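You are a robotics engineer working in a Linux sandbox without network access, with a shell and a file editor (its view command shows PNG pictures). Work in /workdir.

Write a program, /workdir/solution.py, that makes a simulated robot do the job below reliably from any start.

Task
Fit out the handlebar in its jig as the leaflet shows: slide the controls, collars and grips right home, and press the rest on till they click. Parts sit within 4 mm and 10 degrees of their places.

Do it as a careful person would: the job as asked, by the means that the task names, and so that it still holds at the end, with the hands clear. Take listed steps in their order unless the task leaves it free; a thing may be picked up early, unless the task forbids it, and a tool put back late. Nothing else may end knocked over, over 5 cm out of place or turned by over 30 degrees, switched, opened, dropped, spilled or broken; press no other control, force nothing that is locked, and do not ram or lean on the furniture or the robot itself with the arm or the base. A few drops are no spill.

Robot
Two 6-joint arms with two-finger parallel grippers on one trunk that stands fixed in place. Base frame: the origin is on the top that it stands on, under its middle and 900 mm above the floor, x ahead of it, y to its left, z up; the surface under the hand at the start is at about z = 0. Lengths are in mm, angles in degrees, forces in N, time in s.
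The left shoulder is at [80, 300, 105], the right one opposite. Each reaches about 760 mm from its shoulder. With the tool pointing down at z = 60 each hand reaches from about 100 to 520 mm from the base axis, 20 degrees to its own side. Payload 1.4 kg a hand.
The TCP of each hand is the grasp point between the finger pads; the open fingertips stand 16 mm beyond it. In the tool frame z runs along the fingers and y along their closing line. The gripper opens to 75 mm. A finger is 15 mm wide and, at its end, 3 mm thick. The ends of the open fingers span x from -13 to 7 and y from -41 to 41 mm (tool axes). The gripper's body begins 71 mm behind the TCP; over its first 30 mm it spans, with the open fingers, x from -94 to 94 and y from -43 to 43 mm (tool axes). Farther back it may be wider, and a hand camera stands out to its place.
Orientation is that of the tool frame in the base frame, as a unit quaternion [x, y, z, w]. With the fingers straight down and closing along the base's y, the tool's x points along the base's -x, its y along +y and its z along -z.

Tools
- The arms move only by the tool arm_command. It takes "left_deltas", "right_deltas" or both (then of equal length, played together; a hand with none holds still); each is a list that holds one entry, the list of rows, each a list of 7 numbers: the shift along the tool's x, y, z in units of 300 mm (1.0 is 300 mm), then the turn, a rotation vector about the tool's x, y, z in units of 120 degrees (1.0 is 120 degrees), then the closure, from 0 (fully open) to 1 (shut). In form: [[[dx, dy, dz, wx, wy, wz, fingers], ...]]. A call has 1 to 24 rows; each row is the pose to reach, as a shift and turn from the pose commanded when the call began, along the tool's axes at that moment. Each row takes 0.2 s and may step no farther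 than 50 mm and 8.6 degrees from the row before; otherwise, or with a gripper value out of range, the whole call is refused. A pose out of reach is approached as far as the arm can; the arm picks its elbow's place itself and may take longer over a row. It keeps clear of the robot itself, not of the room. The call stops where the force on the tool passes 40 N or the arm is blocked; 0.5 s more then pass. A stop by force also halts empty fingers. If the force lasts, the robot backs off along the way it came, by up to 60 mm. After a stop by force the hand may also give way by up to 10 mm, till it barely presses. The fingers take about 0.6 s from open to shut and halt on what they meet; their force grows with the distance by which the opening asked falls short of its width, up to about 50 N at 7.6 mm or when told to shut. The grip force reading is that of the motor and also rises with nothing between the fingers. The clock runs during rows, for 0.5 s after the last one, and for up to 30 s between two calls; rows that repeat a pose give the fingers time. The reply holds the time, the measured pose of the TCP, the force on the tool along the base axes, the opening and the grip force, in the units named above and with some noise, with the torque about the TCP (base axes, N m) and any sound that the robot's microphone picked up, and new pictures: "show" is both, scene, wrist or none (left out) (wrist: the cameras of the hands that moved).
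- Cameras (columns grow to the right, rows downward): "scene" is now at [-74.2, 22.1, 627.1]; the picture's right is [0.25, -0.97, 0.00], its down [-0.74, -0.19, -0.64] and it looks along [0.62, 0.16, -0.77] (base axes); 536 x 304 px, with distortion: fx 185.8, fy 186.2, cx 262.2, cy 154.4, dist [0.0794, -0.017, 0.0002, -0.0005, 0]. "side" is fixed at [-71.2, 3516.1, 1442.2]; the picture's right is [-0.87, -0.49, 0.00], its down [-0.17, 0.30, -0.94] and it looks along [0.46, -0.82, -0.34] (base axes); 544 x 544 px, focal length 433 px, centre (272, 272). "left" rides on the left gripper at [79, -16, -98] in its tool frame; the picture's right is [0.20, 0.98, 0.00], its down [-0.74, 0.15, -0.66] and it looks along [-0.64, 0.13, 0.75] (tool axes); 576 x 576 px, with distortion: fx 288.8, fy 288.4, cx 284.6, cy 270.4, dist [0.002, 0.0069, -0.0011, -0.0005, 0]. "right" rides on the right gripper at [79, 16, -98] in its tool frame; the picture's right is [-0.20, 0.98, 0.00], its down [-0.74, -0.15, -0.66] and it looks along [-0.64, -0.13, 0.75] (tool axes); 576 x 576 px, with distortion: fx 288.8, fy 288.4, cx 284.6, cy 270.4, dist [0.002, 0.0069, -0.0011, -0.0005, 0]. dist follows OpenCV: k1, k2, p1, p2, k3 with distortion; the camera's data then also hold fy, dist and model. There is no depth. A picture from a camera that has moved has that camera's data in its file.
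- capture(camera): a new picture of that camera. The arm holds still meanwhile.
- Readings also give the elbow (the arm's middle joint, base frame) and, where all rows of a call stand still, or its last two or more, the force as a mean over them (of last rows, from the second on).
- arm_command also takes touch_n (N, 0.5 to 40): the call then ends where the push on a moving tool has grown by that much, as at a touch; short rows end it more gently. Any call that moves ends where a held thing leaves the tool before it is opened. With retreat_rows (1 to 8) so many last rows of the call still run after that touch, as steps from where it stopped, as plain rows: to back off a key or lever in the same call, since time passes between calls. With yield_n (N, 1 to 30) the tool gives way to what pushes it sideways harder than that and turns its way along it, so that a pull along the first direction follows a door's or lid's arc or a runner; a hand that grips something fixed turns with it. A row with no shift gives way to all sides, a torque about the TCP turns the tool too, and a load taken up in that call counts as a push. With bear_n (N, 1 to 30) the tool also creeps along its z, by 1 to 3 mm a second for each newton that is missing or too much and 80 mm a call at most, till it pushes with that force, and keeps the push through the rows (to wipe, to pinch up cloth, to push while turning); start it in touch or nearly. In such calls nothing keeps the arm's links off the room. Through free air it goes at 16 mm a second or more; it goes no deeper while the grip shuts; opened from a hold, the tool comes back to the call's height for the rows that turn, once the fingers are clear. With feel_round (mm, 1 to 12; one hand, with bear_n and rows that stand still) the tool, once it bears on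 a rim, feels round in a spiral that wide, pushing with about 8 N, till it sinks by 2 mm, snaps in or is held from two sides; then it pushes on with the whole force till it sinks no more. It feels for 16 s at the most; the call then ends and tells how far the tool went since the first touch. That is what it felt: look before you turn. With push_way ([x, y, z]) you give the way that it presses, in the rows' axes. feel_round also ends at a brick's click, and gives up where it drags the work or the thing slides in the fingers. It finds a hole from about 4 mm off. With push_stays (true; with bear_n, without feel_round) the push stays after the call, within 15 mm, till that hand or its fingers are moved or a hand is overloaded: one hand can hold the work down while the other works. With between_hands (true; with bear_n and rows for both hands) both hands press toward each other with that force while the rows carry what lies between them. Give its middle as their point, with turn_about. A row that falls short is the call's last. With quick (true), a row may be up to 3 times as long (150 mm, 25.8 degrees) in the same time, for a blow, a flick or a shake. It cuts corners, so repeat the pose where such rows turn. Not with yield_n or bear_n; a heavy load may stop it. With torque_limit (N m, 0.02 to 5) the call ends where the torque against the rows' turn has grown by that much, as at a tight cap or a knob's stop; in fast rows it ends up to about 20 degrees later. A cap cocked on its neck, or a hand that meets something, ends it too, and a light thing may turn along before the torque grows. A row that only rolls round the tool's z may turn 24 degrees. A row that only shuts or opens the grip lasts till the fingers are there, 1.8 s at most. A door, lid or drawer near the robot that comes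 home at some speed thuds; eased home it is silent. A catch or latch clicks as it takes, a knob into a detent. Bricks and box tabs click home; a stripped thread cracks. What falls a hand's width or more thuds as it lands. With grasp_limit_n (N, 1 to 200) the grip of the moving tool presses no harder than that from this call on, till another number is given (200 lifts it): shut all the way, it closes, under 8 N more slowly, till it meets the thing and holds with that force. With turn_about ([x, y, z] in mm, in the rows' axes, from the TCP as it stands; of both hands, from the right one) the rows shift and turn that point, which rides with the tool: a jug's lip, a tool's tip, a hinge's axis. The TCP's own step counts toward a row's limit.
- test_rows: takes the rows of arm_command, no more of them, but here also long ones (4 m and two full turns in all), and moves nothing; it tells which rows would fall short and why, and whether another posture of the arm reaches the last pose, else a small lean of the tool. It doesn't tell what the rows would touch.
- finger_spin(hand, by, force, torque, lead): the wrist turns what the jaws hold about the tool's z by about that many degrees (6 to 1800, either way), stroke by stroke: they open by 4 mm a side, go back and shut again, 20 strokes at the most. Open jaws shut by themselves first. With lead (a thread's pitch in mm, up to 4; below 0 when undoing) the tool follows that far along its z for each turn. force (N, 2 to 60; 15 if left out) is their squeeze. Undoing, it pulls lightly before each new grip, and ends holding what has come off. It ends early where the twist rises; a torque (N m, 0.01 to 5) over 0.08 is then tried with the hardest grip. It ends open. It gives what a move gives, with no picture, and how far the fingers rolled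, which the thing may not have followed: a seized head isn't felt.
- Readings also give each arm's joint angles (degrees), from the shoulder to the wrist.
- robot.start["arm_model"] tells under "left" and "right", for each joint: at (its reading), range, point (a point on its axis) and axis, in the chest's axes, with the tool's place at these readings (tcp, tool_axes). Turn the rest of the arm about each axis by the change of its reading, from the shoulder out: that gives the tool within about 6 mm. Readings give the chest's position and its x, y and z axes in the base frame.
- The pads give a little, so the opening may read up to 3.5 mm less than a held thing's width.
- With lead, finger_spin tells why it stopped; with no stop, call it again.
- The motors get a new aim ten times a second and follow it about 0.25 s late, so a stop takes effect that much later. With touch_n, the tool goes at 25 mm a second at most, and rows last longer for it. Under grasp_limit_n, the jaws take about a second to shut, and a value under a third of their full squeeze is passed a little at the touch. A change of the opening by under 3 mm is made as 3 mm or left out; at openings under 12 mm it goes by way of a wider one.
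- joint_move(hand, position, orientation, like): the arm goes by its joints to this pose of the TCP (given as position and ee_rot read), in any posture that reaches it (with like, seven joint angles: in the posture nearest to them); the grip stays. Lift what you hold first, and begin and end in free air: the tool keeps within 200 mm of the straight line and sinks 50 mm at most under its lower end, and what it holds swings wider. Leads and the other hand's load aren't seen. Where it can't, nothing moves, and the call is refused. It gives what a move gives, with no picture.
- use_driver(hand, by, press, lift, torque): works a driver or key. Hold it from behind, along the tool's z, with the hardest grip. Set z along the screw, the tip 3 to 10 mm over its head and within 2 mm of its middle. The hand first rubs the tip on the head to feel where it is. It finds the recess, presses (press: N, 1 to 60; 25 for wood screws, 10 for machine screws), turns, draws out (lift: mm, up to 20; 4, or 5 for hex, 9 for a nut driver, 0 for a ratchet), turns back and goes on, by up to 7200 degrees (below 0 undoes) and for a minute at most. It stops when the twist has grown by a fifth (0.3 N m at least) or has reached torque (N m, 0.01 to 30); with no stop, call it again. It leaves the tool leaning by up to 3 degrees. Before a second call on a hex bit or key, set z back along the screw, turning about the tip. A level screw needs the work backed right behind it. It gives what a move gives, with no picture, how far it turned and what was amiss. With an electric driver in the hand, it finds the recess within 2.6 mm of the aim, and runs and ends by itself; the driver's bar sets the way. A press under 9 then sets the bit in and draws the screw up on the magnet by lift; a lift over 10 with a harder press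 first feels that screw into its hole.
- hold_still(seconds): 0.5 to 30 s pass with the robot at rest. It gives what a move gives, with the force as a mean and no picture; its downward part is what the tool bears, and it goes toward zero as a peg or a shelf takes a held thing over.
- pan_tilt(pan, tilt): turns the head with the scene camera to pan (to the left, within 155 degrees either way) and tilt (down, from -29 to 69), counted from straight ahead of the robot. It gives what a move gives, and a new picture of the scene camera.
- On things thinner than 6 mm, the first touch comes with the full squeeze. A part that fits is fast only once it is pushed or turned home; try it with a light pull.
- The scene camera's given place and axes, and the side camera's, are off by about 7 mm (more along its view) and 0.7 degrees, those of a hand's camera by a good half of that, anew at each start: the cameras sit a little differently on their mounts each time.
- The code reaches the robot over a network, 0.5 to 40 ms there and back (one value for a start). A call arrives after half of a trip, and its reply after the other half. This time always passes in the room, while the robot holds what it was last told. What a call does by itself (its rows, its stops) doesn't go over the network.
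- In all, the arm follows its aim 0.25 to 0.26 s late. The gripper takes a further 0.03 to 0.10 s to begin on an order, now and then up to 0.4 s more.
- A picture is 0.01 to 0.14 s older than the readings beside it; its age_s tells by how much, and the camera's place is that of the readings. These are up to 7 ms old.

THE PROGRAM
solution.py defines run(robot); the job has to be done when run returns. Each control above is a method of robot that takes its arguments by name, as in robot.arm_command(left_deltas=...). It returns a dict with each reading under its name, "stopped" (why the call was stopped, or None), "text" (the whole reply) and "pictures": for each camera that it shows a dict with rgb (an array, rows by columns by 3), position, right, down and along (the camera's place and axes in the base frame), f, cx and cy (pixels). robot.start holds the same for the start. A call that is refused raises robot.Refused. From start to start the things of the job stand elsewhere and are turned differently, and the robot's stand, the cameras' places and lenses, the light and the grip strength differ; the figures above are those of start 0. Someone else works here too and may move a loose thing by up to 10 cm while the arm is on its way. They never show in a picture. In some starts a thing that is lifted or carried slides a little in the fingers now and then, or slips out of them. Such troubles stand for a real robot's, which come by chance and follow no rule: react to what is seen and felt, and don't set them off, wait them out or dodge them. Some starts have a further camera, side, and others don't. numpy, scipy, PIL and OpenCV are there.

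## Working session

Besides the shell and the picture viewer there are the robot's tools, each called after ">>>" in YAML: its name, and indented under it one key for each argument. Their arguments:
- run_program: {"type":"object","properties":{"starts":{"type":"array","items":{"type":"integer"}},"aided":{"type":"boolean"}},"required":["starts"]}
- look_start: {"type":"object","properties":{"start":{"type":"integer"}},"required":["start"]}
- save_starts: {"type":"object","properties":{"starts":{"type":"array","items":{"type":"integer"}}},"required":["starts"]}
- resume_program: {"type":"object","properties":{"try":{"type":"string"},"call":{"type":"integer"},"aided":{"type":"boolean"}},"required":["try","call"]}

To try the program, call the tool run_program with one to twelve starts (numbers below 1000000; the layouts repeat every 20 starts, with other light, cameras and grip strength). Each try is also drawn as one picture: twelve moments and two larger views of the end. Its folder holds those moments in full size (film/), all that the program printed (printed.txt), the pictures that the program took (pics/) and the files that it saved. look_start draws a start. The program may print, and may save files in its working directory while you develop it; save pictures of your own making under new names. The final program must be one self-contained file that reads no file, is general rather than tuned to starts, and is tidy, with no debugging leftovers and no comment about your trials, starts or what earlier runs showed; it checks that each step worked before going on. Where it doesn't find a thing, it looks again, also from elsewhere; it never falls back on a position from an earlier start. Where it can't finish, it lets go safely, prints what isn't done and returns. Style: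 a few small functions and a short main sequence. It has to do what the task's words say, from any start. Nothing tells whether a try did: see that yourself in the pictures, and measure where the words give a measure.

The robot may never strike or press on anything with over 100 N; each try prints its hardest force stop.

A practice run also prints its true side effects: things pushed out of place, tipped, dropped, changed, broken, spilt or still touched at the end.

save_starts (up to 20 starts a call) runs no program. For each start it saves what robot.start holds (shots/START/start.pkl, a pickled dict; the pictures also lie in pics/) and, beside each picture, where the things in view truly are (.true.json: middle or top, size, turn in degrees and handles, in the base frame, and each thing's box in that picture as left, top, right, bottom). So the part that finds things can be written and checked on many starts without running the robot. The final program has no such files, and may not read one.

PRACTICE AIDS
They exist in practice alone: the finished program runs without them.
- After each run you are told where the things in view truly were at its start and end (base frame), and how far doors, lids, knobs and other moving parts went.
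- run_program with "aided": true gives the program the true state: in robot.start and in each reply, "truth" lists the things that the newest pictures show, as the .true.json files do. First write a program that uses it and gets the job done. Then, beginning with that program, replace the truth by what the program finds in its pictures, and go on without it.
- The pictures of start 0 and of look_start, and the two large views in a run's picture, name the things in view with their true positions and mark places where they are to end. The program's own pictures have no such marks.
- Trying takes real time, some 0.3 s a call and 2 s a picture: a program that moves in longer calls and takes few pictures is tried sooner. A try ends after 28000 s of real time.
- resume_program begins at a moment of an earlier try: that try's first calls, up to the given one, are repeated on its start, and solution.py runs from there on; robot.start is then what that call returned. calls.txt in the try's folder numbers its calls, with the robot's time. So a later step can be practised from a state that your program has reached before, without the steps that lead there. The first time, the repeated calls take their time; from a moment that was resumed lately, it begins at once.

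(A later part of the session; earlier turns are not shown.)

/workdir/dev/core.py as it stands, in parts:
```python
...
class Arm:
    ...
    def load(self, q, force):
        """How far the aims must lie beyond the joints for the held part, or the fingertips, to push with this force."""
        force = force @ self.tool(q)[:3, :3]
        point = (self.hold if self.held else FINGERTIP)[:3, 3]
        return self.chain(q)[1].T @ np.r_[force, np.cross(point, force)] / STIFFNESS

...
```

```bash
cd /workdir && cat src/c_picture.py src/d_arm.py
```

```text
# ---------------------------------------------------------------- pictures

class Picture:
    """An undistorted picture of a hand camera. Poses and points are in the camera's axes."""

    def __init__(self, shot):
        self.f = np.array([shot["f"], shot.get("fy", shot["f"])])
        self.centre = np.array([shot["cx"], shot["cy"]]) - 0.5
        self.size = shot["rgb"].shape[1::-1]
        K = np.array([[self.f[0], 0, self.centre[0]], [0, self.f[1], self.centre[1]], [0, 0, 1]])
        maps = cv2.initUndistortRectifyMap(K, np.array(shot.get("dist", np.zeros(5))), None, K, self.size, cv2.CV_32FC1)
        self.rgb = cv2.remap(shot["rgb"], *maps, cv2.INTER_CUBIC, borderMode=cv2.BORDER_REPLICATE)
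        tone = cv2.GaussianBlur(np.sqrt(self.rgb.astype(np.float32) + 10), (0, 0), 0.7)
        self.gx, self.gy = cv2.Scharr(tone, -1, 1, 0) / 32, cv2.Scharr(tone, -1, 0, 1) / 32
        xx, yy, xy = (self.gx ** 2).sum(2), (self.gy ** 2).sum(2), (self.gx * self.gy).sum(2)
        grain = np.dstack([xx - yy, 2 * xy]) / (xx + yy + 0.1)[..., None]
        self.grain = {blur: cv2.GaussianBlur(grain, (0, 0), blur) for blur in (4, 2, 1)}

    def project(self, points):
        return points[..., :2] / np.maximum(points[..., 2:], 1e-3) * self.f + self.centre

    def visible(self, group, T, others):
        """Outline points of a group of (shape, pose) at T that are in plain view, with the edges' normals."""
        placed, found = [(shape, T @ at) for shape, at in group], []
        for shape, at in placed:
            points, ways = shape.outline(inv(at)[:3, 3], 3.5 / self.f[0])
            found.append(np.c_[carry(at, points), ways @ at[:3, :3].T])
        found = np.concatenate(found)
        pixels = self.project(found[:, :3])
        found = found[(found[:, 2] > 30) & ((pixels > 5) & (pixels < np.subtract(self.size, 6))).all(1)]
        points, ways = np.hsplit(found[~hidden(found[:, :3], placed + others)], 2)
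        along = unit(ways[:, :2] * points[:, 2:] - points[:, :2] * ways[:, 2:])
        return carry(inv(T), points), np.c_[-along[:, 1], along[:, 0]]

    def search(self, points, normals, T, spread):
        """The pose within the spread round T at which most points fall on edges of their own direction."""
        keep = slice(None, None, 1 + len(points) // 200)
        points, (a, b) = points[keep], normals[keep].T
        root, best = np.linalg.cholesky(spread), np.zeros((1, 6))
        moves = np.concatenate([np.tile(np.eye(3)[:, None], (1, len(points), 1)), np.cross(np.eye(3)[:, None], points)])
        moves = (root.T @ (moves @ T[:3, :3].T).reshape(6, -1)).astype(np.float32)
        for blur, jitter in ((4, 1.1), (2, 0.4), (2, 0.2), (1, 0.1)):
            tries = np.r_[best, best[RANDOM.integers(len(best), size=1200)] + RANDOM.normal(0, jitter, (1200, 6))]
            pixels = self.project(carry(T, points) + (tries @ moves).reshape(len(tries), -1, 3))
            grain = cv2.remap(self.grain[blur], pixels.astype(np.float32), None, cv2.INTER_LINEAR)
            score = (grain[..., 0] * (a * a - b * b) + grain[..., 1] * 2 * a * b).mean(1) - 0.003 * (tries ** 2).sum(1)
            best = tries[np.argsort(-score)[:40]]
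        return T @ twist(root @ best[0])

    def nearest_edges(self, pixels, normals, reach):
        """How far along each normal the likeliest edge lies, and its strength."""
        steps = np.arange(-np.ceil(reach) - 1, np.ceil(reach) + 1.5)
        places = (pixels[:, None] + steps[:, None] * normals[:, None]).astype(np.float32)
        gx, gy = (cv2.remap(g, places, None, cv2.INTER_LINEAR) for g in (self.gx, self.gy))
        a, b = normals.T[..., None, None]
        strength = np.maximum(norm(gx * a + gy * b, axis=2) - norm(gx * b - gy * a, axis=2), 0)
        before, here, after = strength[:, :-2], strength[:, 1:-1], strength[:, 2:]
        offset = steps[1:-1] + np.clip((before - after) / np.minimum(2 * (before - 2 * here + after), -1e-9), -1, 1)
        merit = ((here >= before) & (here > after)) * np.sqrt(here) * np.exp(-(offset / reach) ** 2)
        best = np.arange(len(pixels)), merit.argmax(1)
        return offset[best], here[best] * (merit[best] > 0)

    def fit(self, group, guess, spread, others):
        """Pose of a rigid group, its covariance, and the share of its outline that the picture bears out."""
        T, prior = guess, inv(spread)
        for stage, reach in enumerate((None, 4, 3, 2, 2, 1.5, 1.5)):
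            if stage in (0, 1, 4):
                points, normals = self.visible(group, T, others)
                if len(points) < 12:
                    return guess, spread, 0.0
            if reach is None:
                T = self.search(points, normals, T, spread)
                continue
            pixels = self.project(carry(T, points))
            offset, strength = self.nearest_edges(pixels, normals, reach)
            for _ in range(3):
                seen = carry(T, points)
                miss = offset + ((pixels - self.project(seen)) * normals).sum(1)
                slope = normals * self.f / seen[:, 2:]
                slope = np.c_[slope, -(slope * seen[:, :2]).sum(1) / seen[:, 2]] @ T[:3, :3]
                J = np.c_[slope, np.cross(points, slope)]
                weight = np.minimum(strength / 0.3, 1) / (1 + (3 * miss / reach) ** 2) / 2
                information = prior + J.T @ (J * weight[:, None])
                T = T @ twist(np.linalg.solve(information, J.T @ (weight * miss) + prior @ between(T, guess)))
        return T, inv(information), np.mean((abs(miss) < 1) & (strength > 0.1))


# ---------------------------------------------------------------- arms

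JOINTS = [0, 1, 3, 4, 5, 6]
STIFFNESS = np.repeat([80e3, 10e3], 3)                   # of the joints, in N mm a radian
LAG = np.radians([0.25, 0.6, 0.9, 0.85, 0.8, 0.85])      # how far friction keeps each joint behind its aim
PLAY = np.radians([0.3, 0.3, 0.3, 0.5, 0.5, 0.7])        # what a joint's reading is off by from move to move
OPEN = 75.0


class Arm:
    """An arm whose flaws (place of its foot, joint offsets, play) are learnt from its pictures of the jig."""

    def __init__(self, robot, side):
        self.robot, self.side, self.outward = robot, side, 1 if side == "left" else -1
        model = robot.start["arm_model"][side]
        self.rest, self.limits = np.radians(model["at"])[JOINTS], np.radians(model["range"])[JOINTS]
        pivots = np.array(model["point"])[JOINTS]
        self.axes, self.pivots = unit(np.array(model["axis"])[JOINTS]), pivots - pivots[0]
        self.tcp = pose(model["tcp"] - pivots[0], Rotation.from_matrix(np.transpose(model["tool_axes"])).as_matrix())
        self.foot = pose(pivots[0] + robot.start["chest position"])
        self.flaws = np.zeros(18)
        self.spread = np.diag(np.r_[30, 30, 12, np.radians([0.7, 0.7, 5] + [2] * 6), PLAY] ** 2)
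        self.q, self.aim, self.lag, self.sag = self.rest, self.rest, np.zeros(6), np.zeros(6)
        self.asked, self.held, self.hold = OPEN, None, np.eye(4)
        self.note(robot.start)
        self.mount = self.find_mount(robot.start["pictures"][side])

    def note(self, reply):
        """Takes over the readings; the play of each joint that has moved is unknown again."""
        q = np.radians(reply[self.side + "_joint angles"])[JOINTS]
        self.read = pose(reply[self.side + "_position"], Rotation.from_quat(reply[self.side + "_ee_rot"]).as_matrix())
        kept = np.r_[np.ones(12), np.exp(-abs(q - self.q) / np.radians(6))]
        self.flaws *= kept
        self.spread = self.spread * np.outer(kept, kept) + np.diag((1.02 - kept ** 2) * np.r_[np.zeros(12), PLAY] ** 2)
        self.q, self.opening, self.force = q, reply[self.side + "_opening"], np.array(reply[self.side + "_force"])

    def find_mount(self, shot):
        """Where the camera truly sits on the tool, from how it sees the fingers."""
        stated = pose(shot["position"], Rotation.from_matrix(np.c_[shot["right"], shot["down"], shot["along"]]).as_matrix())
        guess = inv(stated) @ self.read
        beyond = [(Shape(box(-110, 20, 90, -101, -50)), guess)]
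        return inv(Picture(shot).fit(self.fingers(self.opening), guess, doubt(4, 0.3), beyond)[0])

    def fingers(self, opening):
        return [(shape, pose((0, side * opening / 2, 0))) for side, shape in FINGERS.items()]

    def chain(self, q):
        """The tool's pose from the foot at these joint angles, and its Jacobian in the tool's axes."""
        T, axes, pivots = np.eye(4), [], []
        for axis, pivot, angle in zip(self.axes, self.pivots, q - self.rest):
            axes.append(T[:3, :3] @ axis)
            pivots.append(carry(T, pivot))
            R = cv2.Rodrigues(axis * angle)[0]
            T = T @ pose(pivot - R @ pivot, R)
        T = T @ self.tcp
        return T, np.c_[np.cross(axes, T[:3, 3] - pivots) @ T[:3, :3], axes @ T[:3, :3]].T

    def tool(self, q=None, flaws=None):
        """Where the tool truly is at these readings."""
        q, flaws = self.q if q is None else q, self.flaws if flaws is None else flaws
        return self.foot @ twist(flaws[:6]) @ self.chain(q + flaws[6:12] + flaws[12:])[0]

    def joints(self, goal, near=None):
        """The readings at which the tool is at the goal; at a joint's limit it gives up its turn first."""
        offsets, goal = self.flaws[6:12] + self.flaws[12:], inv(self.foot @ twist(self.flaws[:6])) @ goal
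        q = np.array([-np.arctan2(goal[1, 3], goal[0, 3]), 0.4, 1.8, 0.9, 1.57, 0]) if near is None else near
        weight, (low, high) = np.repeat([1, 20], 3), self.limits.T + [[0.02], [-0.02]]
        for _ in range(30):
            T, J = self.chain(q + offsets)
            J, miss = J * weight[:, None], between(T, goal) * weight
            step = np.linalg.solve(J.T @ J + np.eye(6), J.T @ miss)
            J[:, ((q <= low) & (step < 0)) | ((q >= high) & (step > 0))] = 0
            step = np.linalg.solve(J.T @ J + np.eye(6), J.T @ miss)
            q = np.clip(q + step * min(1, 0.4 / (abs(step).max() + 1e-9)), low, high)
            if abs(step).max() < 1e-3:
                break
        return q

    def leeway(self, goal):
        """Degrees left to the nearest joint limit with the tool at the goal; below 0 if it is out of reach."""
        q = self.joints(goal)
        miss = between(self.tool(q), goal)
        return np.degrees(min((q - self.limits[:, 0]).min(), (self.limits[:, 1] - q).min()) - norm(miss[3:])) - norm(miss[:3])

    def line(self, first, last):
        """Joint angles from first to last that take the tool along a straight line and turn it evenly."""
        start, goal = self.tool(first), self.tool(last)
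        way, path = between(start, goal), []
        for share in np.linspace(0, 1, 2 + int(norm(way[:3]) / 12 + abs(last - first).max() / 0.15)):
            q = first + share * (last - first)
            T = start @ twist(share * way)
            path.append(self.joints(T if norm(way[3:]) < 0.3 else pose(T[:3, 3], self.tool(q)[:3, :3]), q))
        return path

    def load(self, q, force):
        """How far the aims must lie beyond the joints for the held part, or the fingertips, to push with this force."""
        force = force @ self.tool(q)[:3, :3]
        point = (self.hold if self.held else FINGERTIP)[:3, 3]
        return self.chain(q)[1].T @ np.r_[force, np.cross(point, force)] / STIFFNESS

    def course(self, path, pace, force=np.zeros(3), shake=0.0):
        """Aims, one for each row, that lead through the joint angles of the path at pace mm a row.

        Each lies ahead by what friction and the push take. A fading shake at the end frees the joints of friction.
        """
        q, aims = self.q, [self.aim]
        for goal in path:
            load = self.sag + self.load(goal, force)
            for there in np.linspace(q, goal, 2 + int(abs(goal - q).max() / 0.03))[1:]:
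                self.lag, q = np.clip(self.lag + 20 * (there - q), -LAG, LAG), there
                aims.append(q + load + self.lag)
        poses = [self.chain(aim)[0] for aim in aims]
        steps = np.array([between(A, B) for A, B in zip(poses, poses[1:])])
        cost = np.maximum(norm(steps[:, :3], axis=1) / pace, norm(steps[:, 3:], axis=1) / 0.12)
        cost = np.cumsum(np.r_[0, cost + 1e-6])
        marks = np.linspace(0, cost[-1], 2 + int(cost[-1]))[1:]
        aims = list(np.transpose([np.interp(marks, cost, column) for column in np.transpose(aims)]))
        if shake:
            swings = np.linspace(shake, 0.75, 8) * np.tile([1, -1], 4)
            aims += [q + load + swing * LAG * [1, 1, -1, 1, 1, 1] for swing in swings.repeat(2)] + [q + load]
            self.lag = np.zeros(6)
        return np.clip(aims, *self.limits.T)

    def rows(self, aims):
        start, scale = self.chain(self.aim)[0], np.repeat([300, np.radians(120)], 3)
        return [[*map(float, between(start, self.chain(aim)[0]) / scale), 1 - self.asked / OPEN] for aim in aims]

    def follow(self, path, pace, shake=0.0, wait=3):
        """Moves through free air, and learns from where the joints come to rest how far they hang."""
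        if play({self: self.course(path, pace, shake=shake)}, wait)["stopped"]:
            raise Setback("the hand met something on its way")
        miss = self.aim - self.q - self.lag - self.sag
        chance = np.clip(miss / 2, -0.003, 0.003)
        self.sag, self.lag = self.sag + miss - chance, np.clip(self.lag + chance, -LAG, LAG)

    def way_to(self, goal):
        return self.line(self.q, self.joints(goal, self.q))

    def move(self, goal, pace=8, shake=0.0):
        self.follow(self.way_to(goal), pace, shake)

    def grip(self, opening, **options):
        self.asked = float(np.clip(opening, 0, OPEN))
        play({self: [self.aim]}, wait=2, **options)

    def learn(self, picture, group, others):
        """Fits the group, which stands fast in the world, and corrects the flaws by it."""
        def view(flaws):
            return inv(self.tool(flaws=flaws) @ self.mount)
        guess = view(self.flaws)
        J = np.transpose([between(guess, view(self.flaws + 1e-4 * e)) / 1e-4 for e in np.eye(18)])
        spread = J @ self.spread @ J.T
        T, left, quality = picture.fit(group, guess, spread, others)
        if quality > 0.5:
            gain = self.spread @ J.T @ inv(spread)
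            for _ in range(3):
                self.flaws = self.flaws + gain @ between(view(self.flaws), T)
            self.spread = self.spread - gain @ (spread - left) @ gain.T
        return quality


def play(courses, wait=0, **options):
    """Takes one arm or both through their aims and then waits so many rows. Returns the last reply."""
    count = max(map(len, courses.values())) + wait
    for first in range(0, count, 16):
        aims = {arm: [course[min(i, len(course) - 1)] for i in range(first, min(first + 16, count))]
                for arm, course in courses.items()}
        rows = {arm.side + "_deltas": [arm.rows(aims[arm])] for arm in courses}
        reply = next(iter(courses)).robot.arm_command(**rows, **options)
        for arm in courses:
            arm.note(reply)
            arm.aim = arm.q if reply["stopped"] else aims[arm][-1]
        if reply["stopped"]:
            break
    return reply


class Setback(Exception):
    """A step did not work."""
```

```bash
cd /workdir && cat src/f_job.py dev/e3.py dev/hooks.py
```

```text
# ---------------------------------------------------------------- moving among the things

def shifted(T, by):
    return pose(by) @ T


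def scenery(parts, but=None):
    return [(JIG, np.eye(4))] + [(part.shape, part.pose) for part in parts if part.pose is not None and part is not but]


def hand(arm, opening):
    """The hand's solids in the tool's frame."""
    return arm.fingers(opening) + [(PALM, np.eye(4))]


def clearances(arm, tools, opening, things):
    """For each tool pose the least gap between the hand, with what it holds, and anything else."""
    solids = hand(arm, opening) + [(CAMERA, arm.mount)] + ([(arm.held.shape, arm.hold)] if arm.held else [])
    points = np.concatenate([carry(T, shape.skin[::7 if shape is PALM else 2]) for shape, T in solids])
    points = np.array([carry(T, points) for T in tools])
    gaps = cKDTree(np.concatenate([carry(T, shape.skin) for shape, T in things])).query(points, distance_upper_bound=15)[0]
    height = points[..., 2] - MAT
    return np.min([gaps, height, AHEAD + height / 5 - points[..., 0]], axis=(0, 2)).clip(max=15)


def travel(arm, goal, parts):
    """Takes the tool to the goal by the first way that is clear: direct, or up, over and down."""
    def over(q, height, ahead):
        T = arm.tool(q)
        return arm.joints(pose((min(T[0, 3], ahead), T[1, 3], max(T[2, 3], height)), T[:3, :3]), q)
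    end, things, ways = arm.joints(goal), scenery(parts, arm.held), []
    for height, ahead in [(h, x) for h in (MAT, -20, 20, 50, 80, 110) for x in (AHEAD, 70)]:
        stops = [arm.q, over(arm.q, height, ahead), over(end, height, ahead), end]
        legs = [arm.line(first, last) for first, last in zip(stops, stops[1:])]
        gaps = clearances(arm, map(arm.tool, np.concatenate(legs)), max(arm.opening, arm.asked), things)
        wanted = min(13, gaps[0] - 0.5, gaps[-1] - 0.5)
        ways.append((gaps.min() - wanted, legs))
        if gaps.min() >= wanted:
            break
    shortfall, legs = max(ways, key=lambda way: way[0])
    if shortfall < -abs(wanted) / 2:
        raise Setback("there is no clear way for the hand")
    for leg in legs:
        if abs(leg[-1] - leg[0]).max() > 0.005:
            arm.follow(leg, pace=30)


# ---------------------------------------------------------------- looking

def in_view(arm, things):
    """Things of the world and the hand's own solids, placed in the camera's axes."""
    world, tool = inv(arm.tool() @ arm.mount), inv(arm.mount)
    return [(shape, world @ T) for shape, T in things] + [(shape, tool @ T) for shape, T in hand(arm, arm.opening)]


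def look(arm, parts):
    """Takes a picture, and corrects by it the arm's flaws and the hold on what the hand carries."""
    picture = Picture(play({arm: [arm.aim]}, wait=1, show="wrist")["pictures"][arm.side])
    if arm.held:
        arm.held.pose = arm.tool() @ arm.hold
    things = scenery(parts)
    picture.jig_quality = arm.learn(picture, things[:1], in_view(arm, things[1:]))
    if arm.held:
        arm.held.pose = arm.tool() @ arm.hold
        picture.held_quality = measure(arm, picture, arm.held, doubt(2, 3), parts)
        arm.hold = inv(arm.tool()) @ arm.held.pose
    return picture


def measure(arm, picture, part, spread, parts):
    """Refines the part's pose by the picture and returns how well it fits."""
    camera = arm.tool() @ arm.mount
    others = in_view(arm, scenery(parts, part))
    T, _, quality = picture.fit([(part.shape, np.eye(4))], inv(camera) @ part.pose, spread, others)
    if quality > 0.5:
        part.pose = camera @ T
    return quality


# ---------------------------------------------------------------- picking

def levelled(T, height):
    """The upright pose at this height over the mat that is nearest to T."""
    return pose((T[0, 3], T[1, 3], MAT + height)) @ turn("z", np.degrees(np.arctan2(T[1, 0], T[0, 0])))


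def plan_hold(arm, part, parts):
    """The hold, its width and the part's final pose that leave the most room at both ends."""
    def room(T, away, opening):
        tools = [T, shifted(T, away)]
        leeway = min(map(arm.leeway, tools)) - 3
        return min(leeway, clearances(arm, tools, opening, things).min()) if leeway > 0 else -99
    things, plans = scenery(parts, part), []
    for rank, (hold, width) in enumerate(part.holds):
        first = min(room(part.pose @ hold, UP * 30, width + 12), 7)
        for spin in range(0, 360, 30) if part.shape in (KEY, SIGNAL) and first > 0 else [0]:
            home = part.home @ turn("z", spin)
            second = min(room(home @ hold, -part.way * (part.entry + 15), width + 4), 5)
            if first > 0 and second > 0:
                plans.append((np.log(first * second) - rank / len(part.holds) / 2, hold, width, home))
    if not plans:
        raise Setback(f"there is no room to take the {part.name}")
    return max(plans, key=lambda plan: plan[0])[1:]


def pick(arm, part, parts):
    hold, width, part.home = plan_hold(arm, part, parts)
    arm.asked = min(width + 12, OPEN)
    travel(arm, shifted(part.pose @ hold, UP * 30), parts)
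    for height, spread in ((14, 6), (0, 3), (0, 2), (0, 2), (0, 2)):
        if measure(arm, look(arm, parts), part, doubt((spread, spread, 1), (0.7, 2 if part.shape is BRAKE else 0.7, 3)), parts) < 0.45:
            raise Setback(f"the {part.name} is not where it was")
        if norm(between(arm.tool(), part.pose @ hold)[:3]) < 1.3:
            break
        arm.move(shifted(part.pose @ hold, UP * height), pace=6)
    arm.grip(0, grasp_limit_n=part.squeeze)
    if abs(arm.opening - width + 1.5) > 4:
        raise Setback(f"the fingers missed the {part.name}")
    arm.held, arm.hold = part, inv(arm.tool()) @ part.pose
    arm.hold[1, 3] = inv(hold)[1, 3]
    look(arm, parts)
    arm.move(shifted(arm.tool(), UP * 30))
    look(arm, parts)


# ---------------------------------------------------------------- fitting

def before_home(part, distance):
    return shifted(part.home, -part.way * distance)


def shortfall(part):
    """How far the part still has to go along its way."""
    return (part.home[:3, 3] - part.pose[:3, 3]) @ part.way


def align(arm, part, target, parts, tolerance):
    for attempt in range(5):
        arm.move(target @ inv(arm.hold), pace=6)
        look(arm, parts)
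        miss = part.pose[:3, 3] - target[:3, 3]
        if norm(np.cross(miss, part.way)) < tolerance and norm(between(part.pose, target)[3:]) < 0.03:
            return


def push(targets, force, parts, pace=6, shake=1.6):
    """Takes each arm's part to its target, pushing along its way with this force."""
    reply = play({arm: arm.course(arm.way_to(target @ inv(arm.hold)), pace, arm.held.way * force, shake)
                  for arm, target in targets.items()}, wait=3)
    for arm in targets:
        look(arm, parts)
    return reply


def let_go(arm, part, parts):
    play({arm: arm.course([arm.q], 6, shake=1.3)}, wait=1)
    arm.grip(arm.opening + 10)
    arm.held, part.fitted = None, True
    measure(arm, look(arm, parts), part, doubt(2, 3), parts)
    arm.move(shifted(arm.tool(), UP * 25 - arm.tool()[:3, 2] * 20))
    measure(arm, look(arm, parts), part, doubt(2, 3), parts)


def park(arm, parts):
    travel(arm, pose((-20, 350 * arm.outward - 70, 70)) @ pointing(-20 * arm.outward, 20), parts)
def thread(arm, part, parts):
    travel(arm, before_home(part, part.entry + 15) @ inv(arm.hold), parts); look(arm, parts)
    for k, off in enumerate([(0, 0), (0, 0), (0, 1.5), (0, -1.5), (1.5, 0), (-1.5, 0)]):
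        off = np.array([off[0], 0, off[1]])
        align(arm, part, shifted(before_home(part, part.entry + 5), off), parts, 0.8)
        log('push on', off); push({arm: shifted(before_home(part, part.entry - 6), off)}, 2, parts)
        if shortfall(part) < part.entry - 4: return
    raise Setback('does not go on')
def slide(arm, part, parts):
    force = 2
    for k in range(14):
        s = shortfall(part); step = 14 if s > part.entry - 12 else 45
        log('slide', force); push({arm: before_home(part, max(s - step, 0))}, force, parts, shake=1.5 if s - step < 0 or force > 2 else 0)
        if shortfall(part) < 1.0 and force >= 6: return
        if s - shortfall(part) < step / 2: force += 2
        if force > 10: break
    log('NOT HOME')
def press(arm, part, parts):
    travel(arm, before_home(part, part.entry + 18) @ inv(arm.hold), parts); look(arm, parts)
    for k, off in enumerate([(0, 0), (0, 0), (0, 1), (0, -1), (1, 0), (-1, 0)]):
        off = np.array([off[0], off[1], 0])
        align(arm, part, shifted(before_home(part, part.entry + 4), off), parts, 0.6)
        log('set down', off); push({arm: shifted(before_home(part, part.entry - 2), off)}, 3, parts, pace=3, shake=0)
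        log('shake'); push({arm: shifted(before_home(part, part.entry - 2), off)}, 3, parts, pace=3, shake=1.8)
        if shortfall(part) < part.entry - 1.5 or k in (1, 5): 
            for force in (8, 14, 20, 27):
                log('press', force); r = push({arm: before_home(part, 0)}, force, parts, shake=0)
                if 'click' in r['text']: return
    log('NO CLICK')
def experiment(robot):
    arms, parts = known_setup(robot); n = which(robot); log('start', n)
    for arm in arms.values(): dev_survey(arm, parts)
    todo = parts[10:] if n in (2, 3) else parts[:10]
    for i, part in enumerate(todo):
        arm = arms[part.side]
        try:
            pick(arm, part, parts)
            if not part.on_bar: press(arm, part, parts)
            elif part.shape is CAP:
                travel(arm, before_home(part, 24) @ inv(arm.hold), parts); look(arm, parts)
                align(arm, part, before_home(part, 12), parts, 0.8)
                push({arm: before_home(part, 2)}, 2.5, parts)
                if part.side == 'right': continue
                for force in (6, 10, 14, 18, 22, 26, 30):
                    log('squeeze', force); push({a: before_home(a.held, 0) for a in arms.values()}, force, parts, shake=0)
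                push({a: before_home(a.held, 0) for a in arms.values()}, 0, parts, shake=0)
                let_go(arms['right'], todo[i - 1], parts)
            else: thread(arm, part, parts); slide(arm, part, parts)
            let_go(arm, part, parts)
        except Setback as e:
            log('SETBACK', e); print(part.name, e)
            arm.grip(OPEN); arm.held = None; arm.move(shifted(arm.tool(), UP * 40))
        if i + 1 == len(todo) or todo[i + 1].side != part.side: park(arm, parts)


# ================= dev hooks
import pickle, time, traceback
np.set_printoptions(precision=1, suppress=True, linewidth=220)
LOG = open('log.txt', 'w'); REC = []; FITS = []; CALL = [0]; LAST = {}; ARMS = {}
def log(*a): print(f'[{CALL[0]}]', *a, file=LOG, flush=True)
SHAPES = {id(v): k for k, v in list(globals().items()) if isinstance(v, Shape)}; SHAPES.update({id(v): k for k, v in FINGERS.items()})
class Spy:
    def __init__(s, robot): s.robot, s.start, s.Refused = robot, robot.start, robot.Refused
    def __getattr__(s, name):
        def call(**kw):
            CALL[0] += 1
            r = getattr(s.robot, name)(**kw); LAST['r'] = r
            r['aims'] = {k: (a.aim.copy(), a.sag.copy()) for k, a in ARMS.items()}
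            REC.append((name, kw, {k: ({c: {a: b for a, b in p.items() if a != 'rgb'} for c, p in v.items()} if k == 'pictures' else v) for k, v in r.items()}))
            extra = [l for l in r['text'].split('\n') if l.strip() and not l.startswith(('time', 'left_', 'right_', 'chest', 'head pan', 'left joints', 'right joints'))]
            if extra: log('TEXT', ' | '.join(extra)[:330])
            return r
        return call
_fit = Picture.fit
def fit(s, group, guess, spread, others):
    out = _fit(s, group, guess, spread, others); nm = lambda g: [(SHAPES.get(id(a)), T) for a, T in g]
    FITS.append(dict(call=CALL[0], group=nm(group), guess=guess, spread=spread, others=nm(others), out=out))
    return out
Picture.fit = fit
def v6(T):
    v = between(np.eye(4), T); return np.r_[v[:3], np.degrees(v[3:])]
def truth(part):
    key = part.name.split()[-1]
    c = [t for t in LAST['r'].get('truth') or [] if key in t['name'] and (key not in ('grip', 'display') or t['name'].split()[-1] == key)]
    c.sort(key=lambda t: norm(np.array(t['centre']) - [250, 70, 94] - part.pose[:3, 3]))
    if not c: return ''
    sk = carry(part.pose, part.shape.skin); mid = (sk.min(0) + sk.max(0)) / 2
    return f"true-est {np.array(c[0]['centre']) - [250, 70, 94] - mid} yaw {c[0]['yaw']} tilt {c[0]['tilt']}"
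_measure = measure
def measure(arm, picture, part, spread, parts):
    q = _measure(arm, picture, part, spread, parts)
    rel = np.r_[part.pose[:3, 3] - part.home[:3, 3], v6(pose(R=part.pose[:3, :3] @ part.home[:3, :3].T))[3:]]
    log(f"{part.name} jq {getattr(picture, 'jig_quality', 0):.2f} q {q:.2f} rel", rel, 'tcp', carry(inv(part.pose), arm.tool()[:3, 3]), 'f', arm.force, 'op', arm.opening, truth(part))
    return q
def dump():
    pickle.dump(dict(rec=REC, fits=FITS), open('rec.pkl', 'wb'))
KNOWN = {'light switch': (386, 102), 'bell': (378, 212), 'throttle': (320, -200), 'brake lever': (290, 292), 'right collar': (240, -204), 'left collar': (240, 308), 'right grip': (382, -254),
         'left grip': (382, 358), 'right end cap': (240, -252), 'left end cap': (240, 356), 'display': (378, 158), 'cover': (308, -276), 'key': (360, -174), 'lamp': (379, 267), 'right signal': (336, -142), 'left signal': (388, -142)}
def known_setup(robot):
    parts = leaflet(); arms = {s: Arm(robot, s) for s in ('left', 'right')}
    ARMS.update(arms)
    for p in parts: p.pose = pose(np.r_[np.subtract(KNOWN[p.name], (250, 70)), MAT + p.rest], p.home[:3, :3])
    for p in parts:
        if p.shape is BRAKE: p.pose = p.pose @ turn('y', 7)
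    for a in arms.values(): a.foot = pose((-250, -70, -94)) @ a.foot; log('mount', v6(a.mount))
    return arms, parts
def dev_survey(arm, parts):
    o = arm.outward; home = arm.q.copy()
    for x, y, z, yaw, lean in [(230, 300*o, 190, 0, 20), (220, 170*o, 205, -10*o, 22), (215, 50*o, 205, -20*o, 25), (215, 50*o, 195, -70*o, 25), (225, 240*o, 170, -80*o, 30), (230, 350*o, 170, -20*o, 20)]:
        T = pose((x - 250, y - 70, z - 94)) @ pointing(yaw, lean); lw = arm.leeway(T)
        arm.follow(arm.line(arm.q, arm.joints(T)), pace=35)
        before = arm.tool(); pic = look(arm, parts)
        log('survey', arm.side, round(lw), round(pic.jig_quality, 2), v6(inv(before) @ arm.tool()), 'foot', arm.flaws[:3], np.degrees(arm.flaws[3:12]))
def run(robot):
    t0 = time.process_time()
    try: experiment(Spy(robot))
    except Exception: log(traceback.format_exc()); print(traceback.format_exc()[-600:])
    log('cpu', time.process_time() - t0); dump()

def which(robot):
    import glob
    return STARTS.get(tuple(robot.start['left_position']))
STARTS = {(305.4, 294.0, 124.9): 0, (305.3, 292.4, 120.0): 1, (306.7, 293.5, 137.0): 2, (306.3, 293.7, 124.7): 3, (306.5, 293.1, 140.8): 4, (306.9, 293.4, 126.9): 5, (305.7, 293.8, 118.8): 6, (306.9, 294.3, 127.2): 7, (306.2, 293.4, 138.9): 8, (305.7, 294.0, 125.4): 9, (306.0, 293.2, 118.5): 10, (306.4, 293.1, 126.6): 11, (306.0, 294.1, 142.8): 12, (307.0, 293.1, 144.3): 13, (306.4, 294.0, 131.4): 14, (306.0, 294.3, 143.5): 15, (306.7, 294.0, 144.4): 16, (306.0, 293.8, 114.3): 17, (305.4, 293.6, 119.2): 18, (305.8, 293.5, 135.7): 19}
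```

```bash
cd /workdir && cat dev/rp.py dev/sim.py dev/lg.sh dev/t14.py; ls runs; ls runs/010_start1 | head -20; ls shots | head -30; df -h /workdir | tail -1
```

```text
# helpers for recorded runs: Run(name).shot(call) / .picture(call) / .fits ; CLI: rp.py out scale cols [-f] run:call[:x0,y0,x1,y1] ...
import pickle,sys,os,glob
exec(open('/workdir/dev/core.py').read()); np.set_printoptions(precision=1,suppress=True,linewidth=220)
def v6(T):
    v = between(np.eye(4), T); return np.r_[v[:3], np.degrees(v[3:])]
def shapes(g): return [((FINGERS[n] if n in FINGERS else globals()[n]),T) for n,T in g if n is not None]
class Run:
    def __init__(s,name):
        s.dir=f'/workdir/runs/{name}'; d=pickle.load(open(s.dir+'/rec.pkl','rb')); s.rec,s.fits=d['rec'],d['fits']
        files=sorted((f for f in glob.glob(s.dir+'/pics/*.png') if not os.path.basename(f).startswith('000')),key=lambda f:(int(os.path.basename(f).split('_')[0]),f))
        calls=[(i+1,c) for i,(n,k,r) in enumerate(s.rec) for c in sorted(r.get('pictures') or {})]
        s.files=dict(zip(calls,files)); s.side={i:c for i,c in calls}
        if len(calls)!=len(files): print('pics',len(files),'calls',len(calls))
    def shot(s,call,side=None):
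        side=side or s.side[call]; return dict(s.rec[call-1][2]['pictures'][side],rgb=cv2.imread(s.files[call,side])[...,::-1].copy())
    def picture(s,call,side=None): return Picture(s.shot(call,side))
def overlay(P,items,sc,box=None):
    x0,y0,x1,y1=box or (0,0,*P.size); im=cv2.resize(P.rgb[y0:y1,x0:x1,::-1],None,fx=sc,fy=sc,interpolation=cv2.INTER_CUBIC)
    for group,T,others,col in items:
        pts,_=P.visible(group,T,others)
        for u,v in (P.project(carry(T,pts))-(x0,y0)+0.5)*sc: cv2.circle(im,(int(u),int(v)),0 if sc<1.5 else 1,col,-1)
    return im[::-1,::-1].copy()
def sheet(out,ims,cols):
    H=max(i.shape[0] for i in ims); W=max(i.shape[1] for i in ims); ims=[cv2.copyMakeBorder(i,0,H-i.shape[0],0,W-i.shape[1],0) for i in ims]
    while len(ims)%cols: ims.append(np.zeros_like(ims[0]))
    cv2.imwrite(out,np.vstack([np.hstack(ims[r:r+cols]) for r in range(0,len(ims),cols)]))
if __name__=='__main__':
    a=sys.argv[1:]; fit='-f' in a; a=[x for x in a if x!='-f']; runs={}; ims=[]; box=None
    for spec in a[3:]:
        p=spec.split(':')
        if p[0]: name=p[0]
        R=runs.get(name) or runs.setdefault(name,Run(name)); call=int(p[1])
        if len(p)>2: box=tuple(map(int,p[2].split(',')))
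        items=[(shapes(f['group']),f['out'][0],shapes(f['others']),(0,255,255) if f['group'][0][0]=='JIG' else (255,0,255)) for f in R.fits if f['call']==call and fit]
        im=overlay(R.picture(call),items,float(a[1]),box); cv2.putText(im,f'{name[-2:]}:{call}',(3,14),0,0.5,(0,255,255),1); ims.append(im)
    sheet(a[0],ims,int(a[2]))
# offline kinematic stand-in: perfect arm, no pictures; checks planning only.  usage: sim.py exp [start]
import pickle,time,sys,os
os.chdir('/tmp')
exec(open('/workdir/dev/core.py').read()); exec(open('/workdir/dev/hooks.py').read()); exec(open(f'/workdir/dev/{sys.argv[1]}.py').read())
class R: start=pickle.load(open('/workdir/shots/%s/start.pkl'%(sys.argv[2] if len(sys.argv)>2 else 0),'rb')); Refused=Exception
_course=Arm.course
def course(s,path,pace,force=np.zeros(3),shake=0):
    c=_course(s,path,pace,force,shake); s.next=np.array(path[-1]); P=[s.chain(a)[0] for a in [s.aim,*c]]
    st=np.array([between(A,B) for A,B in zip(P,P[1:])]); assert norm(st[:,:3],axis=1).max()<50 and norm(st[:,3:],axis=1).max()<0.15,st
    m=np.degrees(np.minimum(c-s.limits[:,0],s.limits[:,1]-c).min(0))
    if m.min()<0.1: print('   AT LIMIT',m,force)
    if pace==30: print('   leg',s.side,s.tool(s.next)[:3,3],round(s.leeway(s.tool(s.next))))
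    return c
Arm.course=course
def play(courses,wait=0,**o):
    for a,c in courses.items(): a.aim=c[-1]; a.q=getattr(a,'next',a.q); a.opening=a.asked or a.width-1.5
    LAST['r']={}; return dict(stopped=None,text='click')
class Pc: jig_quality=1; held_quality=1
def look(arm,parts):
    if arm.held: arm.held.pose=arm.tool()@arm.hold
    return Pc
def measure(*a): return 1
_plan=plan_hold
def plan_hold(arm,part,parts):
    h,w,home=_plan(arm,part,parts); print(part.name,'lean',round(np.degrees(np.arccos(-h[2,2]))),'yaw',round(np.degrees(np.arctan2(-h[0,1],h[1,1]))),w); arm.width=w; return h,w,home
dev_survey=lambda arm,parts: arm.follow([arm.joints(pose((-20,350*arm.outward-70,76))@pointing(-20*arm.outward,20))],35)
experiment(R)
#!/bin/bash
# lg.sh run lo hi [step]
awk -v lo=$2 -v hi=$3 '{n=$1; gsub(/[][]/,"",n); if (n+0>=lo && n+0<=hi) print}' /workdir/runs/$1/log.txt | grep -v -E "survey|TEXT stops so far: [0-9]+$" | sed 's/light switch/switch/; s/brake lever/brake/; s/right /R/; s/left /L/; s/  */ /g; s/\[ /[/g; s/true-est/d/; s/\.0 tilt/ t/; s/yaw //' | cut -c1-${W:-190}
import sys; sys.argv=['x']; exec(open('/workdir/dev/rp.py').read().split("if __name__")[0]); np.set_printoptions(precision=2)
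R=Run('010_start1'); r=R.rec[484][2]; print({k:v for k,v in r.items() if k not in('pictures','truth','text','aims') and not k.startswith(('right','left_j'))})
for t in R.rec[-2][2].get('truth',[])+R.rec[-8][2].get('truth',[]): print(t['name'],t['centre'],t['yaw'],t['tilt'],end='; ')
print()
for run in ('010_start1','010_start2','010_start3'):
  R=Run(run)
  for side in ('left','right'):
    D=[];prev=None
    for i,(n,k,r) in enumerate(R.rec[:-1]):
        q=np.array(r[side+'_joint angles'])[JOINTS]
        if r.get('pictures') and side in r['pictures']:
            aim=np.degrees(R.rec[i+1][2]['aims'][side][0])
            if prev is not None and norm(r[side+'_force'])<4.5 and abs(aim-q).max()<1.7: D.append(np.r_[q-prev,aim-q,q])
            prev=q
    D=np.array(D); print(run,side,len(D))
    for j in range(6):
        p=D[D[:,j]>0.25]; m=D[D[:,j]<-0.25]
        print('   j',j,'+ %.2f±%.2f  - %.2f±%.2f  half %.2f'%(np.median(p[:,6+j]),1.48*np.median(abs(p[:,6+j]-np.median(p[:,6+j]))),np.median(m[:,6+j]),1.48*np.median(abs(m[:,6+j]-np.median(m[:,6+j]))),(np.median(p[:,6+j])-np.median(m[:,6+j]))/2),end='')
        if j==2: print()
    print()
    if run=='010_start1':
        for lo,hi in((-40,-10),(-10,10),(10,60)):
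            S=D[(D[:,13]>lo)&(D[:,13]<hi)]; print('     j1 in',lo,hi,[ (np.round(np.median(S[S[:,j]>.25][:,6+j]),2),np.round(np.median(S[S[:,j]<-.25][:,6+j]),2)) for j in (1,2,3)])
002_start1
003_start0
004_start0
005_start0
005_start3
006_start0
007_start0
007_start2
007_start5
008_start0
008_start2
009_start0
009_start2
010_start0
010_start1
010_start2
010_start3
calls.txt
film
film.png
log.txt
pics
printed.txt
rec.pkl
solution.py
0
1
10
11
12
13
14
15
16
17
18
19
2
3
4
5
6
7
8
9
/dev/vda        252G  2.7G   79G   4% /
```

```bash
cd /workdir && python dev/rp.py /tmp/a.png 0.85 4 010_start2:2 :4 :6 :8 :10 :12 :14 :16 :18 :20 :22 :24; python - <<'E'
import pickle,glob
import numpy as np
for n in range(20):
    s=pickle.load(open(f'shots/{n}/start.pkl','rb'))
    print(n, list(s['pictures']), s['left_position'], s['right_position'], s['chest position'], s['head pan, tilt'], np.round(s['pictures']['scene']['position']), s['pictures']['scene']['rgb'].shape, s['pictures']['left']['rgb'].shape, round(s['pictures']['left']['f']), round(s['pictures']['scene']['f']))
E
```

```text
0 ['scene', 'right', 'left', 'side'] [305.4, 294.0, 124.9] [396.8, -293.2, 126.8] [-0.2, 0.0, 104.9] [14.4, 50.1] [-74.  22. 627.] (304, 536, 3) (576, 576, 3) 289 186
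1 ['scene', 'right', 'left', 'side'] [305.3, 292.4, 120.0] [398.5, -294.7, 121.6] [0.2, -0.2, 104.9] [17.9, 52.4] [-84.  24. 632.] (304, 536, 3) (576, 576, 3) 289 186
2 ['scene', 'right', 'left', 'side'] [306.7, 293.5, 137.0] [399.2, -293.7, 121.4] [0.1, -0.0, 105.0] [-1.8, 58.1] [-87.  -2. 624.] (304, 536, 3) (576, 576, 3) 289 191Traceback (most recent call last):
  File "<stdin>", line 5, in <module>
KeyError: 'head pan, tilt'
```

View /tmp/a.png

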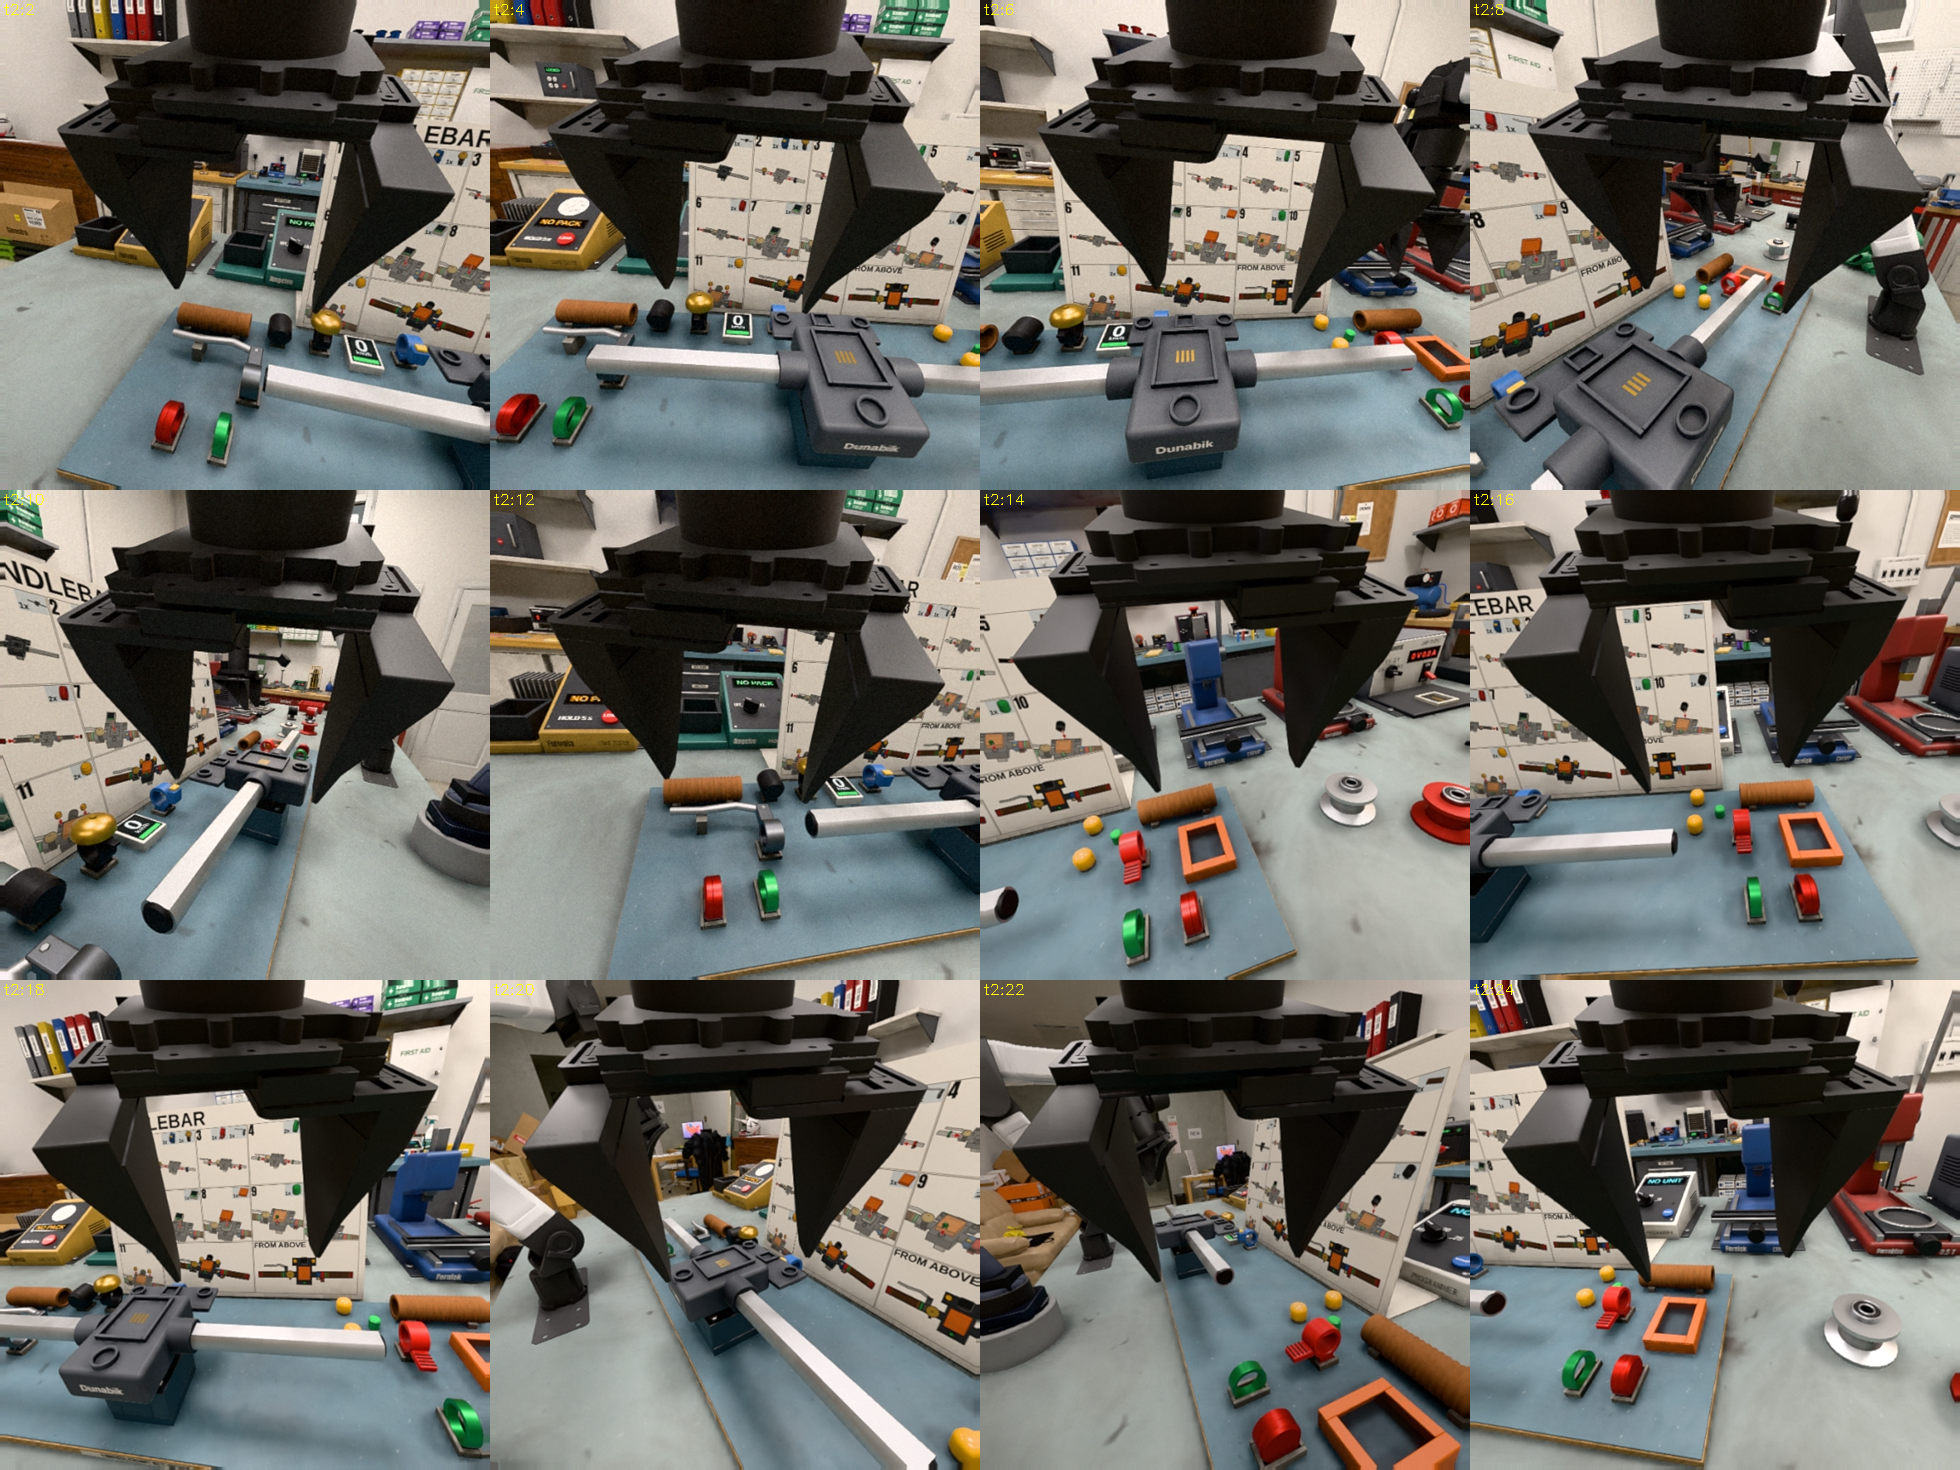

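```bash
cd /workdir && python - <<'E'
import pickle,glob
import numpy as np
for n in range(20):
    s=pickle.load(open(f'shots/{n}/start.pkl','rb'))
    print(n, list(s['pictures']), s['left_position'], s['right_position'], s['chest position'], s.get('head pan, tilt'), np.round(s['pictures']['scene']['position']), s['pictures']['scene']['rgb'].shape, s['pictures']['left']['rgb'].shape, round(s['pictures']['left']['f']), round(s['pictures']['scene']['f']))
E
```

```text
0 ['scene', 'right', 'left', 'side'] [305.4, 294.0, 124.9] [396.8, -293.2, 126.8] [-0.2, 0.0, 104.9] [14.4, 50.1] [-74.  22. 627.] (304, 536, 3) (576, 576, 3) 289 186
1 ['scene', 'right', 'left', 'side'] [305.3, 292.4, 120.0] [398.5, -294.7, 121.6] [0.2, -0.2, 104.9] [17.9, 52.4] [-84.  24. 632.] (304, 536, 3) (576, 576, 3) 289 186
2 ['scene', 'right', 'left', 'side'] [306.7, 293.5, 137.0] [399.2, -293.7, 121.4] [0.1, -0.0, 105.0] [-1.8, 58.1] [-87.  -2. 624.] (304, 536, 3) (576, 576, 3) 289 191
3 ['scene', 'right', 'left', 'side'] [306.3, 293.7, 124.7] [399.5, -293.4, 121.0] [0.0, -0.1, 105.1] None [-1182. -2771.  1053.] (304, 536, 3) (576, 576, 3) 289 374
4 ['scene', 'right', 'left', 'side'] [306.5, 293.1, 140.8] [398.7, -294.0, 120.6] [-0.0, 0.1, 104.9] [0.7, 59.2] [-88.   1. 622.] (304, 536, 3) (576, 576, 3) 289 207
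5 ['scene', 'right', 'left', 'side'] [306.9, 293.4, 126.9] [399.2, -294.2, 121.4] [-0.1, -0.1, 105.1] [11.5, 54.6] [-84.  15. 628.] (304, 536, 3) (576, 576, 3) 289 238
6 ['scene', 'right', 'left', 'side'] [305.7, 293.8, 118.8] [397.7, -293.4, 121.6] [-0.0, -0.1, 104.9] None [ -842. -2632.   968.] (304, 536, 3) (576, 576, 3) 289 336
7 ['scene', 'right', 'left', 'side'] [306.9, 294.3, 127.2] [398.4, -294.1, 121.6] [-0.1, 0.2, 105.0] None [-913. 1571. 1149.] (304, 536, 3) (576, 576, 3) 289 238
8 ['scene', 'right', 'left', 'side'] [306.2, 293.4, 138.9] [398.1, -292.7, 121.4] [-0.0, 0.2, 105.0] None [ -868. -2665.   772.] (304, 536, 3) (576, 576, 3) 289 300
9 ['scene', 'right', 'left', 'side'] [305.7, 294.0, 125.4] [398.9, -293.7, 120.7] [-0.1, -0.0, 105.2] None [-1041. -2756.  1419.] (304, 536, 3) (576, 576, 3) 289 405
10 ['scene', 'right', 'left', 'side'] [306.0, 293.2, 118.5] [398.0, -292.5, 120.3] [-0.1, -0.0, 105.0] [5.6, 55.1] [-84.   8. 628.] (304, 536, 3) (576, 576, 3) 289 221
11 ['scene', 'right', 'left', 'side'] [306.4, 293.1, 126.6] [398.3, -293.6, 121.9] [-0.1, 0.1, 104.9] None [-968. 2621.  918.] (304, 536, 3) (576, 576, 3) 289 325
12 ['scene', 'right', 'left', 'side'] [306.0, 294.1, 142.8] [398.6, -293.5, 121.5] [-0.0, 0.1, 105.0] [2.4, 55.6] [-84.   3. 627.] (304, 536, 3) (576, 576, 3) 289 216
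13 ['scene', 'right', 'left', 'side'] [307.0, 293.1, 144.3] [398.4, -293.7, 121.5] [0.0, 0.1, 105.0] [20.9, 50.4] [-84.  29. 634.] (304, 536, 3) (576, 576, 3) 289 178
14 ['scene', 'right', 'left', 'side'] [306.4, 294.0, 131.4] [399.0, -293.1, 121.6] [0.0, -0.0, 105.0] None [-968. 2600. 1005.] (304, 536, 3) (576, 576, 3) 289 325
15 ['scene', 'right', 'left', 'side'] [306.0, 294.3, 143.5] [398.0, -293.4, 120.9] [0.1, 0.2, 105.1] [-2.5, 53.1] [-81.  -3. 630.] (304, 536, 3) (576, 576, 3) 289 204
16 ['scene', 'right', 'left', 'side'] [306.7, 294.0, 144.4] [397.7, -293.2, 122.1] [-0.1, -0.0, 104.9] None [-314. 3563.  854.] (304, 536, 3) (576, 576, 3) 289 404
17 ['scene', 'right', 'left', 'side'] [306.0, 293.8, 114.3] [398.9, -293.8, 121.1] [0.1, -0.1, 105.2] [-8.3, 60.5] [-91. -10. 621.] (304, 536, 3) (576, 576, 3) 289 208
18 ['scene', 'right', 'left', 'side'] [305.4, 293.6, 119.2] [398.6, -292.8, 121.2] [-0.0, 0.1, 105.0] [-0.8, 59.1] [-88.  -1. 623.] (304, 536, 3) (576, 576, 3) 289 218
19 ['scene', 'right', 'left', 'side'] [305.8, 293.5, 135.7] [398.2, -293.3, 121.0] [0.1, -0.0, 104.9] [-4.9, 55.3] [-84.  -7. 628.] (304, 536, 3) (576, 576, 3) 289 216
```

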